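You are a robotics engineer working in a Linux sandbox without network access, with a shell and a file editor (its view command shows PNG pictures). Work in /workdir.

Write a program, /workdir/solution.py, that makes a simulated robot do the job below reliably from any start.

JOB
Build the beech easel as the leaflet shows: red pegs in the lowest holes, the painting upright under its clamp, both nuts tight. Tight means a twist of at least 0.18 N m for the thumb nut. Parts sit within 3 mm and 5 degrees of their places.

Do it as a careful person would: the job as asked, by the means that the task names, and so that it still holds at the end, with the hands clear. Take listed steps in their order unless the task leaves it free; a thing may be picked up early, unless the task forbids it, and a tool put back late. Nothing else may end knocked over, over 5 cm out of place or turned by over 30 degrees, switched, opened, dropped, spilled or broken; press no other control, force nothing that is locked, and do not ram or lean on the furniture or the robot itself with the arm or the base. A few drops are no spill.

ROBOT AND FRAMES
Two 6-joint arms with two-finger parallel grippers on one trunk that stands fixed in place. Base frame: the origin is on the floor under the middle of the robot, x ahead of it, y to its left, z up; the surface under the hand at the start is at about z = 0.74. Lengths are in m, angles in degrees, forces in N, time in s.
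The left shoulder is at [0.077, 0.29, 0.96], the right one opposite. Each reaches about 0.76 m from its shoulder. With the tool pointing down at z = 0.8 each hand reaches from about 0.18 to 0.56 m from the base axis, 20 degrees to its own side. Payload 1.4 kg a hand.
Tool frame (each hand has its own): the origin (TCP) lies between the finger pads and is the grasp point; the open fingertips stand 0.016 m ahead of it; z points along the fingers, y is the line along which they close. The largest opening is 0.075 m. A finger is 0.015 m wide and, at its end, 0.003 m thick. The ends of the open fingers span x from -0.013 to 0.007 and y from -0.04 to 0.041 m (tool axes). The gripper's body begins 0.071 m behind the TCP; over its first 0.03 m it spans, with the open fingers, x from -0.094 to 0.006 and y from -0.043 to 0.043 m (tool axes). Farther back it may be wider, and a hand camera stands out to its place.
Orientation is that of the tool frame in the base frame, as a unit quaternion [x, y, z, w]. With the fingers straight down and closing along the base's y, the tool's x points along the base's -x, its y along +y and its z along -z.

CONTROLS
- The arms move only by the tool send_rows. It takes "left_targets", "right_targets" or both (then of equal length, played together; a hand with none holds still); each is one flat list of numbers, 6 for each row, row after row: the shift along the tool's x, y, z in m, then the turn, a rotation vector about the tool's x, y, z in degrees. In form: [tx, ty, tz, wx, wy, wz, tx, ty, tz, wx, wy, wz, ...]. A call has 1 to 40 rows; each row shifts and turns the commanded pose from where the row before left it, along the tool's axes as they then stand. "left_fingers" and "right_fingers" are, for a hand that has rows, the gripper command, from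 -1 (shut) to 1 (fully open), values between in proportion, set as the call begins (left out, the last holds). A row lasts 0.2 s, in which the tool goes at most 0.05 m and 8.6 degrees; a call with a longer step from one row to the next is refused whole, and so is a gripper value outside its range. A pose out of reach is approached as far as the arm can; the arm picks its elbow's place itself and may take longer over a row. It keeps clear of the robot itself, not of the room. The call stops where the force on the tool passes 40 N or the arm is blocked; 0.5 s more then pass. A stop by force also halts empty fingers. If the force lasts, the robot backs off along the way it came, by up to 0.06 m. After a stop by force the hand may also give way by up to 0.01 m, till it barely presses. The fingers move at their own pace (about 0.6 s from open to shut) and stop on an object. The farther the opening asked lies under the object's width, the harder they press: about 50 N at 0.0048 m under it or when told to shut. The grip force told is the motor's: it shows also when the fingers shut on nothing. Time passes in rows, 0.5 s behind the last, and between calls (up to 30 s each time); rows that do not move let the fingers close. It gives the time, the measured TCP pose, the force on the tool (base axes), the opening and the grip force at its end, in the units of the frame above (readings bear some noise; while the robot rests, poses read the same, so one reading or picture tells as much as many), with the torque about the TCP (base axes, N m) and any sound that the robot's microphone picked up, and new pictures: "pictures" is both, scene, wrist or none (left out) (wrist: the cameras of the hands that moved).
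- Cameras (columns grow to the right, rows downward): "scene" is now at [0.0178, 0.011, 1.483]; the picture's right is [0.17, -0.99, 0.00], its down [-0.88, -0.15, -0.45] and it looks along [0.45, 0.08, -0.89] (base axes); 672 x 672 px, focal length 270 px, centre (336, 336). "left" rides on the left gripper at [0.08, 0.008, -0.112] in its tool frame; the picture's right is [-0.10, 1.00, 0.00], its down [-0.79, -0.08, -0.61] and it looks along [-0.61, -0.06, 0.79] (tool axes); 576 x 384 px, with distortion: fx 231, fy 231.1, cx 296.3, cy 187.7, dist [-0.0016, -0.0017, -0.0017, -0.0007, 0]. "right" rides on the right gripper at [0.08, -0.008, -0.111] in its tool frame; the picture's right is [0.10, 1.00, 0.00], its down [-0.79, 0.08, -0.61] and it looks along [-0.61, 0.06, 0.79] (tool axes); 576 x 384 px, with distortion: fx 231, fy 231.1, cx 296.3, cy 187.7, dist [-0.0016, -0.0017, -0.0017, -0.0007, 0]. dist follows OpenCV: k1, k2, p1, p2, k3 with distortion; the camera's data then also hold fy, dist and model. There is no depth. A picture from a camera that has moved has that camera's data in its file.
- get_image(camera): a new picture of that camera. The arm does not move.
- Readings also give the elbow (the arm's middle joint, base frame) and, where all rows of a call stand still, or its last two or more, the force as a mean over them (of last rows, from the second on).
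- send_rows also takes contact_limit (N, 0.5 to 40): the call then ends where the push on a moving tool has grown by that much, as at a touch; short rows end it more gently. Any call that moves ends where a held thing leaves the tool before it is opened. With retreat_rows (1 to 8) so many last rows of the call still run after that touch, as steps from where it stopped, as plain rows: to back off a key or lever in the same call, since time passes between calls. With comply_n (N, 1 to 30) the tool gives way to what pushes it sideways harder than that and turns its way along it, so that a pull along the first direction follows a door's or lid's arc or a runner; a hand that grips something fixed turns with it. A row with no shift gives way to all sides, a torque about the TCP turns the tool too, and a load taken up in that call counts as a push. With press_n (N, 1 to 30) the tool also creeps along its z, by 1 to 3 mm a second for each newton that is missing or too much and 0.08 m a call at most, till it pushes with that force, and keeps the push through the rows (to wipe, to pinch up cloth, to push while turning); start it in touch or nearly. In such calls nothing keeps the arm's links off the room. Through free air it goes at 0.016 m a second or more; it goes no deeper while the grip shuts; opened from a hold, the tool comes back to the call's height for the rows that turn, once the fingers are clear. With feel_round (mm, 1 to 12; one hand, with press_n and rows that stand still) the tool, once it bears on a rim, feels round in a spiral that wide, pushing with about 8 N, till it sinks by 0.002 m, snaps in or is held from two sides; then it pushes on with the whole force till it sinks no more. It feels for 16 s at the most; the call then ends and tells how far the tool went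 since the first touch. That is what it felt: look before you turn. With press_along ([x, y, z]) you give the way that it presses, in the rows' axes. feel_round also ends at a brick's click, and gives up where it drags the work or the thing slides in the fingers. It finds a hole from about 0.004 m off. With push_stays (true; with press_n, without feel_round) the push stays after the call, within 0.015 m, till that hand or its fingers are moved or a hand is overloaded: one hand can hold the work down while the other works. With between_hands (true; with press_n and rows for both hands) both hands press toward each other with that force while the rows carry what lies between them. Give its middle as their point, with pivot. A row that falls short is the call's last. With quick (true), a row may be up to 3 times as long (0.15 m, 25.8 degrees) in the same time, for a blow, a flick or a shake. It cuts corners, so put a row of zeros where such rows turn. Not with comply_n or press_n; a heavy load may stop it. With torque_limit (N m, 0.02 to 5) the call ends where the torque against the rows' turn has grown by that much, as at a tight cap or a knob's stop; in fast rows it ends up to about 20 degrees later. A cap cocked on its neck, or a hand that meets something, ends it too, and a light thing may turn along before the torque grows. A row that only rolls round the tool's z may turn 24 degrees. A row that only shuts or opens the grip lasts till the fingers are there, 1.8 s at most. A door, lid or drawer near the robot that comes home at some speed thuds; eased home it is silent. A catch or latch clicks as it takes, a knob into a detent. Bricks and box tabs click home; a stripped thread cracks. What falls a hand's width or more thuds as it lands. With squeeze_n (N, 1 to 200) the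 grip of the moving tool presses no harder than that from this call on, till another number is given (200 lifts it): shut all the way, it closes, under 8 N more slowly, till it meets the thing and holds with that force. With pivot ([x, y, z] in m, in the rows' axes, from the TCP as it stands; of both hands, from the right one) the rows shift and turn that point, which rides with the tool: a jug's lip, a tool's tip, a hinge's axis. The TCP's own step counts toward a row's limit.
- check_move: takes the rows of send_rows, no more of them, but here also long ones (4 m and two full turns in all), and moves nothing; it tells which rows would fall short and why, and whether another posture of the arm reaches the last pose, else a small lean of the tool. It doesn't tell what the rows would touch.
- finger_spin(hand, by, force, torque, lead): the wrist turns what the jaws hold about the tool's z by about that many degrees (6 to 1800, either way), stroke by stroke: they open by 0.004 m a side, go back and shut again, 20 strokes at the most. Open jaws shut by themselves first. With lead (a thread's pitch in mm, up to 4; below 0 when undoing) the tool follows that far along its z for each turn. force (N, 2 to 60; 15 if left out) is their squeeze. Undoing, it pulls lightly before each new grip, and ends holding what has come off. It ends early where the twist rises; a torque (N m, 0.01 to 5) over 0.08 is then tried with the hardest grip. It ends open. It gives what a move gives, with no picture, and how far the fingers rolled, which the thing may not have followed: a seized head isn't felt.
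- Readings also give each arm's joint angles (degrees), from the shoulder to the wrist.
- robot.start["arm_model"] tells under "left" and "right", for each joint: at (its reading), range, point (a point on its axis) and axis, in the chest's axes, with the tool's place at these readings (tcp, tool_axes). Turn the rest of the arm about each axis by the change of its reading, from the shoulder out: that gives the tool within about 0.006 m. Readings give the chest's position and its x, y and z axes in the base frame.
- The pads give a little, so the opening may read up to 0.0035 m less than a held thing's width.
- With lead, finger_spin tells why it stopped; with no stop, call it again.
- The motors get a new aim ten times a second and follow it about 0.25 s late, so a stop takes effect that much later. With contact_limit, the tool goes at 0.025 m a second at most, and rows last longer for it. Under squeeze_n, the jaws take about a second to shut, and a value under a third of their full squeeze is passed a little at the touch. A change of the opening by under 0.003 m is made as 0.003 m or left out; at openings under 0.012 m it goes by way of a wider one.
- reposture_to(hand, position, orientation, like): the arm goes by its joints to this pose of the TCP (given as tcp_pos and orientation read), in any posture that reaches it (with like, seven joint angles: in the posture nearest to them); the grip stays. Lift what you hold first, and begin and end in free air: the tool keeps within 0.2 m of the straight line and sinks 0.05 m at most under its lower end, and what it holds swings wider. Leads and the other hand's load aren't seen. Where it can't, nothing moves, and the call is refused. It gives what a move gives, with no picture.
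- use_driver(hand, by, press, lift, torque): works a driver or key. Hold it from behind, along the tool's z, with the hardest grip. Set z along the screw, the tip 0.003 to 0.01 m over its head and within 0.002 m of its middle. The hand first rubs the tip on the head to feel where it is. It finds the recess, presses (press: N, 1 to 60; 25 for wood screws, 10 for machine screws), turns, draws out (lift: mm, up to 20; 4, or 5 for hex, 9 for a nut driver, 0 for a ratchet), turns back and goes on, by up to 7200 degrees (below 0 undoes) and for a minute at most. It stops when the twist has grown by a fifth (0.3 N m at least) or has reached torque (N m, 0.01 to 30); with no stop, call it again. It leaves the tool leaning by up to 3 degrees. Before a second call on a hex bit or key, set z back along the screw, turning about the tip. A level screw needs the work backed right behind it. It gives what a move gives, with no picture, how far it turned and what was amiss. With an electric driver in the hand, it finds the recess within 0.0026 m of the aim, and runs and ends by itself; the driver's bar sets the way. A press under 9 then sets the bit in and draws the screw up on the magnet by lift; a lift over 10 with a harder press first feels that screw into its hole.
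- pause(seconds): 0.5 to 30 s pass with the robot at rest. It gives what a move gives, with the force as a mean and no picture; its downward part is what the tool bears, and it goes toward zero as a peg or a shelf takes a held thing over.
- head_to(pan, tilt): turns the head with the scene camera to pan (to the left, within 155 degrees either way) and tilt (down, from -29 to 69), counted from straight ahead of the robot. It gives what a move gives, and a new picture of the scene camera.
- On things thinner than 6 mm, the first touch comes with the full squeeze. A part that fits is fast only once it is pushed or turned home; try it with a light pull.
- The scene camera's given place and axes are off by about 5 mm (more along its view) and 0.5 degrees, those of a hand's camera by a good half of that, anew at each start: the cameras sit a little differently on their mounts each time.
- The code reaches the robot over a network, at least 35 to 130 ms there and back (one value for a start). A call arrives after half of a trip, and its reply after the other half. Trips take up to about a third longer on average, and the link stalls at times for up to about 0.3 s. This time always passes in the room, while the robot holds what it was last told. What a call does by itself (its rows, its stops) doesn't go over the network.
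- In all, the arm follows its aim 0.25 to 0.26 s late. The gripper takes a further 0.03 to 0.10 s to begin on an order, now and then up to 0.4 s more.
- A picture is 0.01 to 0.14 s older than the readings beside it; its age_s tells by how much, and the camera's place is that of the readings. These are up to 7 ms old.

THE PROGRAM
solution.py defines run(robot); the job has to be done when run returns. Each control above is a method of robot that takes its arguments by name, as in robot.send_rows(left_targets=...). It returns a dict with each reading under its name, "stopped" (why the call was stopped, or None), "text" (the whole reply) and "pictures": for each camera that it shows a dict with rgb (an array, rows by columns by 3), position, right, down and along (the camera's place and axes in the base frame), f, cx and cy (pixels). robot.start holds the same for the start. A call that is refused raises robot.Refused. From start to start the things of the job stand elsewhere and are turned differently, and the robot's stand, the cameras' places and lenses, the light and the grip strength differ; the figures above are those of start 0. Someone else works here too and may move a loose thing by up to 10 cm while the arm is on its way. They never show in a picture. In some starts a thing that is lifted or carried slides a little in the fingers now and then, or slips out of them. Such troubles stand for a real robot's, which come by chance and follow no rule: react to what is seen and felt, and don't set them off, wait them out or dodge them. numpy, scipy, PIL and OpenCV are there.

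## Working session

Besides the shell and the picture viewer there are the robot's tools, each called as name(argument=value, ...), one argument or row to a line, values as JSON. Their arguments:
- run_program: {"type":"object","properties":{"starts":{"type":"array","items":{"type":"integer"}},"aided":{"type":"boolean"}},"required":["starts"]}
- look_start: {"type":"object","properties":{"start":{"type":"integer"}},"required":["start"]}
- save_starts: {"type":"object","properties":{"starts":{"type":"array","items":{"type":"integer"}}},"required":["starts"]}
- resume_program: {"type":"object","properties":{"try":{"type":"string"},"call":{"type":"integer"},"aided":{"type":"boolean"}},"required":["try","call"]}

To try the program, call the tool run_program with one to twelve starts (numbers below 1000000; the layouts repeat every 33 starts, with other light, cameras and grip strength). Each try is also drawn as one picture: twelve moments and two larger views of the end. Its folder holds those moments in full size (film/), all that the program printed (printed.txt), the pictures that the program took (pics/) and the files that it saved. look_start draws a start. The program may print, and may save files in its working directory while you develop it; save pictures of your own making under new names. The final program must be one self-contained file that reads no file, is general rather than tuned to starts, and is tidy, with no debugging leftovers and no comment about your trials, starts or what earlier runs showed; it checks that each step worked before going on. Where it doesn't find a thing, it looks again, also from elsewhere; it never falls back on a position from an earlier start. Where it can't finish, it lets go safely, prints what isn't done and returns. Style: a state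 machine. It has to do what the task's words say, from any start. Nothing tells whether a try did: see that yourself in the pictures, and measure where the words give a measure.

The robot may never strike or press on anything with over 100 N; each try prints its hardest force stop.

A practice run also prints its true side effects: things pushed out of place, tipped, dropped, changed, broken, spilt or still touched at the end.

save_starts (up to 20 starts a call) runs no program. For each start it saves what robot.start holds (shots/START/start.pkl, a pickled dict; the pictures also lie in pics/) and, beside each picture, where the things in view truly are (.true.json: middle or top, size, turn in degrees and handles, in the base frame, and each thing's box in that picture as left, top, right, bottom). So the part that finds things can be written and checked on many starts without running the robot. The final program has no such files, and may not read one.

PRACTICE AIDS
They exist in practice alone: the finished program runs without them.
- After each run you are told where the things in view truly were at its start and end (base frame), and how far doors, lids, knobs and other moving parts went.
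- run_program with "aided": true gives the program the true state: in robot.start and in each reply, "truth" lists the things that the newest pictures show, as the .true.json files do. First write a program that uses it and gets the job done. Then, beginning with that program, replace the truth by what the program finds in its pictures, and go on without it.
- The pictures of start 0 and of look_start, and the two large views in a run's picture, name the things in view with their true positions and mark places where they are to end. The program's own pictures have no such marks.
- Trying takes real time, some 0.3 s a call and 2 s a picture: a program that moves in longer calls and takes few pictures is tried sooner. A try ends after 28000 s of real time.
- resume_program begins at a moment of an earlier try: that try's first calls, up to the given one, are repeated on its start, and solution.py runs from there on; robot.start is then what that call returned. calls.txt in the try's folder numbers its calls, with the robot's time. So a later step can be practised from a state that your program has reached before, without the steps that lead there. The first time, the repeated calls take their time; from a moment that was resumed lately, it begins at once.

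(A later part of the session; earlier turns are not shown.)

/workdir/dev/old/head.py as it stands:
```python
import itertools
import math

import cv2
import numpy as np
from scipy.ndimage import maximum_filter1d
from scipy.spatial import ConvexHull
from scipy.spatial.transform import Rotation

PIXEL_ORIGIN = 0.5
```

```bash
cd /workdir/dev; wc -l *.py; cat head.py kin.py shapes.py parts.py
```

```text
   175 arms.py
   193 belief.py
   440 builder.py
    14 crop.py
    22 dbg.py
     3 e1.py
    33 e10.py
    20 e2.py
    71 e3.py
    69 e4.py
    93 e5.py
    18 e6.py
    17 e7.py
    17 e8.py
    29 e9.py
   149 eye.py
   263 finder.py
   112 grasps.py
   136 harness.py
    12 head.py
   155 kin.py
    32 lay.py
     6 lib.py
    12 mk.py
   164 parts.py
   287 planner.py
   106 routes.py
   135 shapes.py
    17 sm.py
   190 space.py
    33 t_col.py
    46 t_find.py
    27 t_fit.py
     8 t_fit2.py
    19 t_k.py
    23 t_lag.py
    13 t_lag2.py
    10 t_lag3.py
    17 t_lag4.py
    37 t_plan.py
    16 t_site.py
    16 t_transit.py
     7 t_x.py
    22 view.py
   128 world.py
  3412 total
"""Builds the beech easel from the loose parts on the table."""
import functools
import itertools
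import math
from dataclasses import dataclass, field

import cv2
import numpy as np
from scipy.ndimage import maximum_filter1d
from scipy.spatial import ConvexHull
from scipy.spatial.transform import Rotation


# ---------------------------------------------------------------- poses and kinematics
# Lengths are in metres and angles in degrees. A pose is a 4x4 matrix, or a stack of them.
# A twist is a shift (m) and a turn (rad).

HANDS = ('left', 'right')
SIDE = {'left': 1.0, 'right': -1.0}
OTHER = {'left': 'right', 'right': 'left'}
SHOULDER = {hand: np.array([0.06, 0.3 * side, 0.96]) for hand, side in SIDE.items()}
LIMITS = np.array([[-148, 173], [-88, 118], [24, 175], [-88, 88], [2, 178], [-118, 118]], float)
UPPER_ARM, FOREARM, FOREARM_BEND = 0.264, math.hypot(0.06, 0.245), math.atan2(0.06, 0.245)
TABLE_Z = 0.74
MM = 0.001
UP = np.array([0.0, 0.0, 1.0])
SAME = np.eye(4)
DOWN = np.diag([-1.0, 1.0, -1.0, 1.0])


def rotation(axis, angle):
    angle = np.radians(angle)
    T = np.zeros(np.shape(angle) + (4, 4))
    i, j = (axis + 1) % 3, (axis + 2) % 3
    T[..., axis, axis] = T[..., 3, 3] = 1
    T[..., i, i] = T[..., j, j] = np.cos(angle)
    T[..., j, i] = np.sin(angle)
    T[..., i, j] = -T[..., j, i]
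    return T


def rx(angle):
    return rotation(0, angle)


def ry(angle):
    return rotation(1, angle)


def rz(angle):
    return rotation(2, angle)


def at(point, R=None):
    """The pose at a point, with the axes R if given."""
    T = np.zeros(np.shape(point)[:-1] + (4, 4)) + SAME
    T[..., :3, 3] = point
    if R is not None:
        T[..., :3, :3] = R
    return T


def shift(x=0.0, y=0.0, z=0.0):
    return at(np.stack(np.broadcast_arrays(x, y, z), -1))


def inv(T):
    R = np.swapaxes(T[..., :3, :3], -1, -2)
    return at(-(R @ T[..., :3, 3:])[..., 0], R)


def apply(T, points):
    """Points (or one point) carried by a pose; a stack of poses gives a stack of results."""
    points = np.asarray(points, float)
    origin = T[..., :3, 3] if points.ndim == 1 else T[..., None, :3, 3]
    return points @ np.swapaxes(T[..., :3, :3], -1, -2) + origin


def twisted(step):
    return at(step[:3], cv2.Rodrigues(np.array(step[3:], float))[0])


def twist(A, B):
    """The step from pose A to pose B in A's axes."""
    D = inv(A) @ B
    return np.concatenate([D[..., :3, 3], Rotation.from_matrix(D[..., :3, :3]).as_rotvec()], -1)


def gap(A, B):
    """Distance and angle between two poses."""
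    cos = ((A[..., :3, :3] * B[..., :3, :3]).sum((-1, -2)) - 1) / 2
    return norm(A[..., :3, 3] - B[..., :3, 3]), np.degrees(np.arccos(np.clip(cos, -1, 1)))


def line(A, B, stride, swing=6.0):
    """Evenly spaced poses on the straight way from A to B, without A."""
    n = max(1, math.ceil(max(np.divide(gap(A, B), [stride, swing]))))
    step = twist(A, B)
    return np.array([A @ twisted(step * i / n) for i in range(1, n + 1)])


def about(point, T):
    """The motion T done about a point rather than about the origin."""
    return at(point) @ T @ at(np.negative(point))


def norm(v):
    return np.sqrt((v * v).sum(-1))


def unit(v):
    return v / (norm(v)[..., None] + 1e-12)


def heading(v):
    return np.degrees(np.arctan2(v[..., 1], v[..., 0]))


def link_frames(hand, q):
    """Frames behind the shoulder, the elbow and the three wrist joints, and the tool's."""
    s = SIDE[hand]
    T = at(SHOULDER[hand]) @ rz(-s * q[..., 0])
    frames = []
    for offset, joint in (((0.02, 0, 0), ry(q[..., 1])), ((0, 0, 0.264), ry(q[..., 2])),
                          ((-0.06, 0, 0.245), ry(q[..., 3])), ((0, 0, 0.074), rx(-s * q[..., 4])),
                          ((0, 0, 0), ry(q[..., 5])), ((0.044, -0.1663 * s, 0), rx(90 * s))):
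        joint[..., :3, 3] = offset
        T = T @ joint
        frames.append(T)
    return frames


def fk(hand, q):
    return link_frames(hand, q)[-1]


def ik(hand, T):
    """Joint angles for a tool pose; not a number where it is too far away."""
    s = SIDE[hand]
    wrist = T[..., :3, 3] - 0.044 * T[..., :3, 0] - 0.1663 * T[..., :3, 2] - SHOULDER[hand]
    azimuth = heading(wrist)
    M = rz(-azimuth) @ T @ rx(-90 * s)
    pitch = np.arctan2(-s * M[..., 0, 1], -s * M[..., 2, 1]) % (2 * math.pi)
    r, z = norm(wrist[..., :2]) - 0.02 - 0.074 * np.sin(pitch), wrist[..., 2] - 0.074 * np.cos(pitch)
    cos = (r * r + z * z - UPPER_ARM ** 2 - FOREARM ** 2) / (2 * UPPER_ARM * FOREARM)
    bend = np.arccos(np.where(np.abs(cos) <= 1, cos, np.nan))
    shoulder = np.arctan2(r, z) - np.arctan2(FOREARM * np.sin(bend), UPPER_ARM + FOREARM * np.cos(bend))
    elbow = bend + FOREARM_BEND
    return np.degrees(np.stack([-s * np.radians(azimuth), shoulder, elbow, pitch - shoulder - elbow,
                                np.arccos(np.clip(M[..., 1, 1], -1, 1)),
                                np.arctan2(-s * M[..., 1, 0], s * M[..., 1, 2])], -1))


def joint_twists(hand, q):
    """What one radian of each joint does to the tool, as twists about the base's origin (6x6)."""
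    s = SIDE[hand]
    F = link_frames(hand, q)
    axes = np.array([-s * UP, F[0][:3, 1], F[0][:3, 1], F[0][:3, 1], -s * F[2][:3, 0], F[4][:3, 1]])
    points = np.array([SHOULDER[hand]] + [F[i][:3, 3] for i in (0, 1, 2, 3, 3)])
    return np.vstack([np.cross(points, axes).T, axes.T])


def joint_margin(q):
    """How far the joints are from their stops, from a stretched elbow and from a folded wrist."""
    low, high = LIMITS[:, 0] + [60, 0, 6, 0, 12, 0], LIMITS[:, 1] - [60, 0, 0, 0, 12, 0]
    return np.nan_to_num(np.minimum(q - low, high - q).min(-1), nan=-99.0)


# ---------------------------------------------------------------- shapes
# Surfaces: how red against blue they are (log ratio) and how bright (log), or None where that varies.

SURFACES = {'unknown': (None, None), 'table': (-0.45, -0.2), 'beech': (0.95, 0.1), 'walnut': (0.65, -0.5),
            'red': (1.3, -0.5), 'black': (0.0, -1.2), 'hole': (0.95, -1.1), 'brass': (1.1, None),
            'steel': (0.0, None), 'canvas': (0.1, 0.45), 'meadow': (None, None), 'trees': (None, None),
            'sky': (None, None)}
SURFACE_ID = {name: i for i, name in enumerate(SURFACES)}
WARMTH, BRIGHTNESS = np.array([[np.nan if v is None else v for v in s] for s in SURFACES.values()]).T


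class Shape:
    """A rigid thing, given in mm: convex solids to cast rays at, and the edges that a picture shows."""

    def __init__(self, surface):
        self.surface = surface
        self.solids, self.lines, self.circles, self.rods, self.corners = [], [], [], [], []

    def solid(self, points, surface=None):
        points = np.array(points, float) * MM
        hull = ConvexHull(points)
        planes = np.array(list({tuple(np.round(e, 5) + 0.0): e for e in hull.equations}.values()))
        self.solids.append((planes, SURFACE_ID[surface or self.surface]))
        self.corners.append(points[hull.vertices])
        return points, hull

    def hull(self, points, surface=None):
        points, hull = self.solid(points, surface)
        pairs = {tuple(sorted(set(face) & set(hull.simplices[j])))
                 for i, face in enumerate(hull.simplices) for j in hull.neighbors[i]
                 if hull.equations[i, :3] @ hull.equations[j, :3] < 0.995}
        self.lines += [(points[a], points[b]) for a, b in sorted(pairs)]
        return self

    def block(self, boxes, cuts=(), surface=None):
        """The union of boxes less the cuts, each as (x0, x1, y0, y1, z0, z1)."""
        every = np.array(list(boxes) + list(cuts), float).reshape(-1, 3, 2)
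        grid = [np.unique(every[:, k]) for k in range(3)]
        full = np.zeros([len(g) + 1 for g in grid], bool)
        for i, box in enumerate(every):
            full[tuple(slice(*(np.searchsorted(grid[k], box[k]) + 1)) for k in range(3))] = i < len(boxes)
        for k in range(3):
            cells = np.moveaxis(full, k, 0).astype(int)
            around = cells[:, 1:, 1:] + cells[:, 1:, :-1] + cells[:, :-1, 1:] + cells[:, :-1, :-1]
            change = np.diff(around % 2, axis=0)
            u, v = [g for n, g in enumerate(grid) if n != k]
            for i, j in zip(*np.nonzero(change.any(0))):
                for ends in np.nonzero(change[:, i, j])[0].reshape(-1, 2):
                    self.lines.append(tuple(np.insert([u[i], v[j]], k, grid[k][e]) * MM for e in ends))
        while full.any():
            lo = np.argwhere(full)[0]
            hi = lo + 1
            for k in (2, 1, 0):
                while full[tuple(slice(a, b + (n == k)) for n, (a, b) in enumerate(zip(lo, hi)))].all():
                    hi[k] += 1
            full[tuple(slice(a, b) for a, b in zip(lo, hi))] = False
            self.solid(list(itertools.product(*[(g[a - 1], g[b - 1]) for g, a, b in zip(grid, lo, hi)])), surface)
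        return self

    def rod(self, a, b, radius, surface=None, rims=(0, 1)):
        a, b = np.array(a, float), np.array(b, float)
        axis = unit(b - a)
        u = np.roll(np.abs(axis), 1)
        v = np.cross(axis, u)
        ring = [radius * (u * math.cos(t) + v * math.sin(t)) for t in np.arange(20) * math.pi / 10]
        self.solid([end + r for end in (a, b) for r in ring], surface)
        self.circles += [((a, b)[k] * MM, u * radius * MM, v * radius * MM) for k in rims]
        if np.linalg.norm(b - a) > 1:
            self.rods.append((a * MM, b * MM, radius * MM))
        return self

    def disc(self, centre, normal, radius, surface='hole'):
        return self.rod(centre, np.add(centre, np.multiply(normal, 0.05)), radius, surface, rims=(1,))

    def edge(self, points):
        self.lines += list(zip(np.array(points[:-1]) * MM, np.array(points[1:]) * MM))
        return self

    def done(self):
        corners = np.vstack(self.corners)
        self.lo, self.hi = corners.min(0), corners.max(0)
        self.middle, self.radius = (self.lo + self.hi) / 2, np.linalg.norm(self.hi - self.lo) / 2
        self.planes = np.vstack([p for p, _ in self.solids])
        self.first_plane = np.cumsum([0] + [len(p) for p, _ in self.solids[:-1]])
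        self.solid_surface = np.array([s for _, s in self.solids])
        return self

    def outline(self, eye, spacing):
        """Points along the edges and along the rods' sides as seen from eye, with tangent and edge number."""
        lines = list(self.lines)
        for a, b, radius in self.rods:
            axis = unit(b - a)
            toward = eye - a - axis * ((eye - a) @ axis)
            cos = radius / (np.linalg.norm(toward) + 1e-9)
            if cos < 0.9:
                for s in (-1, 1):
                    r = radius * (unit(toward) * cos + s * np.cross(axis, unit(toward)) * math.sqrt(1 - cos * cos))
                    lines.append((a + r, b + r))
        points, tangents, edges = [], [], []
        for k, (a, b) in enumerate(lines):
            n = max(1, int(np.linalg.norm(b - a) / spacing))
            points.append(a + (b - a) * ((np.arange(n) + 1.0) / (n + 1))[:, None])
            tangents.append(np.tile(unit(b - a), (n, 1)))
            edges.append(np.full(n, k))
        for k, (centre, u, v) in enumerate(self.circles):
            n = max(8, int(9 * np.linalg.norm(u) / spacing))
            t = (np.arange(n) * 2 * math.pi / n)[:, None]
            points.append(centre + u * np.cos(t) + v * np.sin(t))
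            tangents.append(unit(v * np.cos(t) - u * np.sin(t)))
            edges.append(len(lines) + 4 * k + np.arange(n) * 4 // n)
        return np.vstack(points), np.vstack(tangents), np.concatenate(edges)

    def cast(self, eye, rays):
        """Where unit rays from eye first meet the shape: distance, normal, surface."""
        slope = rays @ self.planes[:, :3].T
        height = self.planes[:, :3] @ eye + self.planes[:, 3]
        t = -height / np.where(np.abs(slope) < 1e-9, 1e-9, slope)
        entering = np.where(slope < -1e-9, t, -np.inf)
        enter = np.maximum.reduceat(entering, self.first_plane, axis=1)
        leave = np.minimum.reduceat(np.where(slope < -1e-9, np.inf, t), self.first_plane, axis=1)
        enter[(enter > leave) | (enter < 0)] = np.inf
        nearest = enter.argmin(1)
        distance = enter[np.arange(len(rays)), nearest]
        plane = (entering == distance[:, None]).argmax(1)
        return distance, self.planes[plane, :3], self.solid_surface[nearest]


def rectangle(x, y, z):
    return [(i * x, j * y, z) for i in (-1, 1) for j in (-1, 1)]


def corners(box):
    return list(itertools.product(box[0:2], box[2:4], box[4:6]))


# ---------------------------------------------------------------- the easel's parts (mm)
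# The easel's frame is its sill's: x to the right, y to the back, z up from the table.

SPAN = 56.0
POSTS_Y = -36.3
PITCH, THREAD = 1.0, 5.6
TIGHT = 0.32
HOVER = 0.007


def pair(half_x, *rest):
    """A box at each of the easel's two sides."""
    return [(x - half_x, x + half_x, *rest) for x in (-SPAN, SPAN)]


def place(x, y, z):
    return shift(x * MM, y * MM, z * MM)


@dataclass(eq=False)
class Kind:
    """A kind of part: its looks, its bulk, where it may be gripped, and where it belongs."""
    name: str
    shape: Shape
    bulk: list
    grips: list
    seats: list
    entry: float
    spins: np.ndarray = None
    rest: np.ndarray = None
    way_in: tuple = (0, 0, -1)
    squeeze: float = 60.0
    give: float = 0.3
    round: bool = False
    spot: tuple = (0, 0, 0)
    view: tuple = (0, 0, 0)
    mouths: tuple = ((0, 0, 0),)
    taker: str = None
    play: tuple = (0.4, 0.4, 0.5, 0.5, 0.5)

    def __post_init__(self):
        self.shape.done()
        self.bulk = np.array(self.bulk, float).reshape(-1, 3, 2) * MM
        self.spins = SAME[None] if self.spins is None else self.spins
        self.rest = SAME if self.rest is None else self.rest
        self.entry *= MM
        self.way_in, self.view = np.array(self.way_in, float), np.array(self.view)
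        self.play = np.r_[np.array([*self.play[:2], 0.15]) * MM, np.radians(self.play[2:])]
        self.spot, self.mouths = np.array(self.spot) * MM, np.array(self.mouths) * MM
        self.mouth = self.mouths.mean(0)


def make_kinds():
    half_turn, any_turn = rz(np.array([0, 180])), rz(np.arange(0, 360, 15))
    sill = Shape('beech').block([(-100, 100, -14, 14, 0, 28)], pair(12.6, -14, 14, 13.9, 28))
    foot = Shape('beech').block([(-12, 12, -83, 83, 0, 28)], [
        (-12, 12, -69.85, -52.65, 15.8, 28), (-12, 12, 38.7, 67.9, 0, 14.3), (-6.3, 6.3, 7.55, 26.45, 5, 28)])
    rail = Shape('beech').block([(-85, 85, -8, 8, 0, 28), (-26, 26, -54, -8, 0, 11.8)], pair(12.6, -8, 8, 0, 12.3))
    rail.rod((0, -31, 11.8), (0, -31, 20), 20, 'brass').disc((0, -31, 20), UP, 17.7, 'unknown')
    upright = Shape('beech').block([(-6, 6, -9, 9, -21, 0)])
    upright.hull(rectangle(9, 12, 0) + rectangle(9, 12, 196.2) + rectangle(5, 7.7, 200.3))
    upright.rod((0, 0, 200), (0, 0, 222), 2.8, 'steel', rims=(1,))
    for z, s in itertools.product((22, 44, 66), (-1, 1)):
        upright.disc((0, 12 * s, z), (0, s, 0), 4.1)
    peg = Shape('red').hull([(8.66 * math.cos(t), y, 8.66 * math.sin(t))
                             for t in (np.arange(8) + 0.5) * math.pi / 4 for y in (-16, 0)])
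    peg.rod((0, 0, 0), (0, 22, 0), 3.7, rims=(1,))
    ledge_bulk = [(-90, 90, -38, 18, 0, 16), (-90, 90, -38, -32.3, 16, 23)]
    ledge = Shape('beech').block(ledge_bulk, pair(9.8, -12.6, 12.6, 0, 16))
    painting = Shape('canvas').block([(-70, 70, -8, 8, 0, 100)])
    for band, low, high in (('meadow', 0.2, 26), ('trees', 26, 68), ('sky', 68, 99.8)):
        painting.solid(corners((-69.8, 69.8, -8.05, -7.9, low, high)), band)
    clamp = Shape('walnut').block([(-74, 74, -38, 18, 6.3, 22), (-74, 74, -38, -32.5, 0, 6.3),
                                   (-30, 30, 0, 18, 0, 6.3)], pair(9.8, -12.6, 12.6, 6.3, 22))
    head = Shape('beech').block([(-80, 80, -12, 12, 0, 12)])
    for x in (-SPAN, SPAN):
        head.disc((x, 0, 12), UP, 3.55).disc((x, 0, 0), -UP, 3.55)
    nut = Shape('black').rod((0, 0, 6.4), (0, 0, 19), 13.7).rod((0, 0, 0), (0, 0, 6.4), 7.1, rims=(0,))
    cup = Shape('steel').rod((0, 0, 0), (0, 0, 34), 16)

    posts = [(-SPAN, 0, 0), (SPAN, 0, 0)]

    def both(y, z):
        return [place(x, y, z) for x in (-SPAN, SPAN)]

    return [
        Kind('sill', sill, [(-100, 100, -14, 14, 0, 28)],
             [(-43, 43, -14, 14, 0, 28), (69, 100, -14, 14, 0, 28), (-100, -69, -14, 14, 0, 28)], [SAME], 0, half_turn),
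        Kind('foot', foot, [(-12, 12, -83, 83, 0, 28)],
             [(-12, 12, -83, 38, 0, 28), (-12, 12, 68, 83, 0, 28)], both(-53.3, 0), 28, spot=(0, 18, 0), view=(0, 1, 0),
             mouths=[(0, 53.3, 0)], play=(0.3, 0.3, 0.1, 0.2, 1.3)),
        Kind('dipper rail', rail, [(-85, 85, -8, 8, 0, 28), (-26, 26, -54, -8, 0, 12), (-11, 11, -51, -11, 12, 20),
                                   (-19, 19, -44, -18, 12, 20)],
             [(x - 8, x + 8, -8, 8, 12, 28) for x in (-30, -25, 25, 30)] + [(x - 8, x + 8, -8, 8, 0, 28) for x in (-79, 79)],
             [place(0, -114.55, 3.5)], 24.5, mouths=posts, taker='foot', play=(1.5, 0.5, 1.0, 0.1, 0.4)),
        Kind('upright', upright, [(-6, 6, -9, 9, -21, 0), (-9, 9, -12, 12, 0, 200), (-3, 3, -3, 3, 200, 222)],
             [(-9, 9, -12, 12, 4, 196)], both(POSTS_Y, 28), 21, half_turn, rx(-90),
             spot=(0, 0, 55), view=(0, 0, -1), mouths=[(0, 0, -21)], taker='foot', play=(0.6, 0.5, 0.3, 0.3, 1.2)),
        Kind('peg', peg, [(-8, 8, -16, 0, -8, 8), (-4, 4, 0, 22, -4, 4)],
             [(-8, 8, -16, -4, -8, 8), (-8, 8, -19, -7, -8, 8)],
             both(POSTS_Y - 12, 50), 22, ry(np.arange(0, 360, 45)), way_in=(0, 1, 0), spot=(0, -8, 0),
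             view=(0, 1, 0), mouths=[(0, 22, 0)], taker='upright', play=(0.6, 0.8, 1.5, 3, 1.5)),
        Kind('ledge', ledge, ledge_bulk, [(-90, 90, -38, 18, 0, 16)], [place(0, POSTS_Y, 57.8)], 192.2, mouths=posts, taker='upright', play=(0.7, 0.5, 1.5, 0.3, 0.4)),
        Kind('painting', painting, [(-70, 70, -8, 8, 0, 100)], [(-70, 70, -8, 8, 83, 100)],
             [place(0, POSTS_Y - 21.8, 73.8)], 7, squeeze=20, give=1.2, mouths=posts, taker='ledge', play=(1.5, 1.2, 1.0, 0.3, 0.8)),
        Kind('clamp', clamp, [(-74, 74, -38, 18, 0, 22)], [(-74, 74, -38, 18, 4, 22)],
             [place(0, POSTS_Y, 167.5)], 76.2, mouths=posts, taker='upright', play=(0.8, 0.8, 1.5, 0.5, 0.4)),
        Kind('head rail', head, [(-80, 80, -12, 12, 0, 12)], [(-80, 80, -12, 12, 0, 12)],
             [place(0, POSTS_Y, 228.2)], 21.8, half_turn, mouths=posts, taker='upright', play=(1.0, 1.0, 0.3, 0.2, 0.7)),
        Kind('nut', nut, [(-14, 14, -14, 14, 0, 19)], [(-14, 14, -7, 7, 3, 19)], both(POSTS_Y, 240.2), 9.8, any_turn,
             round=True, taker='upright', play=(0.8, 0.8, 0.5, 0.5, 0)),
        Kind('cup', cup, [(-16, 16, -16, 16, 0, 34)], [(-16, 16, -7, 7, 12, 34)], [place(0, -145.55, 15.3)], 8.2,
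             any_turn, squeeze=12, round=True, taker='dipper rail', play=(1.5, 1.2, 0.5, 0.5, 0))]


KINDS = {kind.name: kind for kind in make_kinds()}


def resting(kind, up):
    """The pose of a part that lies on the table with its middle over the origin and the given axis up."""
    up = np.array(up, float)
    x = np.roll(np.abs(up), 1)
    T = at(np.zeros(3), np.array([x, np.cross(up, x), up]))
    box = apply(T, [kind.shape.lo, kind.shape.hi])
    return shift(*-box.mean(0)[:2], TABLE_Z - box[:, 2].min()) @ T


def upward_axis(T):
    k = int(np.abs(T[2, :3]).argmax())
    return tuple(np.eye(3)[k] * np.sign(T[2, k]) + 0.0)


# ---------------------------------------------------------------- the gripper (mm, in the tool's frame)

FINGER_Z = np.array([16, 8, 0, -10, -20, -38, -52, -66.0])
FINGER_BACK = np.array([-5, -11, -18, -28, -38, -60, -90, -92.0])
FINGER_OUTSIDE = np.array([2.2, 3.2, 4.5, 7.0, 10.2, 17.2, 21.5, 25.0])
FINGER_FRONT = 7.0
FULL_OPENING = 0.075


def finger_shape():
    """The finger on the side of +y, from its pad."""
    shape = Shape('black')
    rings = [[(x, y, z) for x in (FINGER_FRONT, back) for y in (0, outside)]
             for z, back, outside in zip(FINGER_Z, FINGER_BACK, FINGER_OUTSIDE)]
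    for a, b in zip(rings, rings[1:]):
        shape.solid(a + b)
    return shape.edge([ring[1] for ring in rings[-2::-1]] + [ring[0] for ring in rings[:3]]).done()


def palm_shape():
    shape = Shape('black')
    shape.solid(corners((-94, 7, -45, 45, -84, -61)))
    shape.solid(corners((-73, -15, -29, 29, -190, -84)))
    return shape.done()


FINGER, PALM = finger_shape(), palm_shape()
MIRROR = np.diag([1.0, -1.0, 1.0, 1.0])
TABLE = Shape('table').block([(100, 1100, -700, 700, -30, -0.1)]).done()

PLATE = Shape('black').block([(-80, 165, -410, 410, 820, 890)]).done()
```

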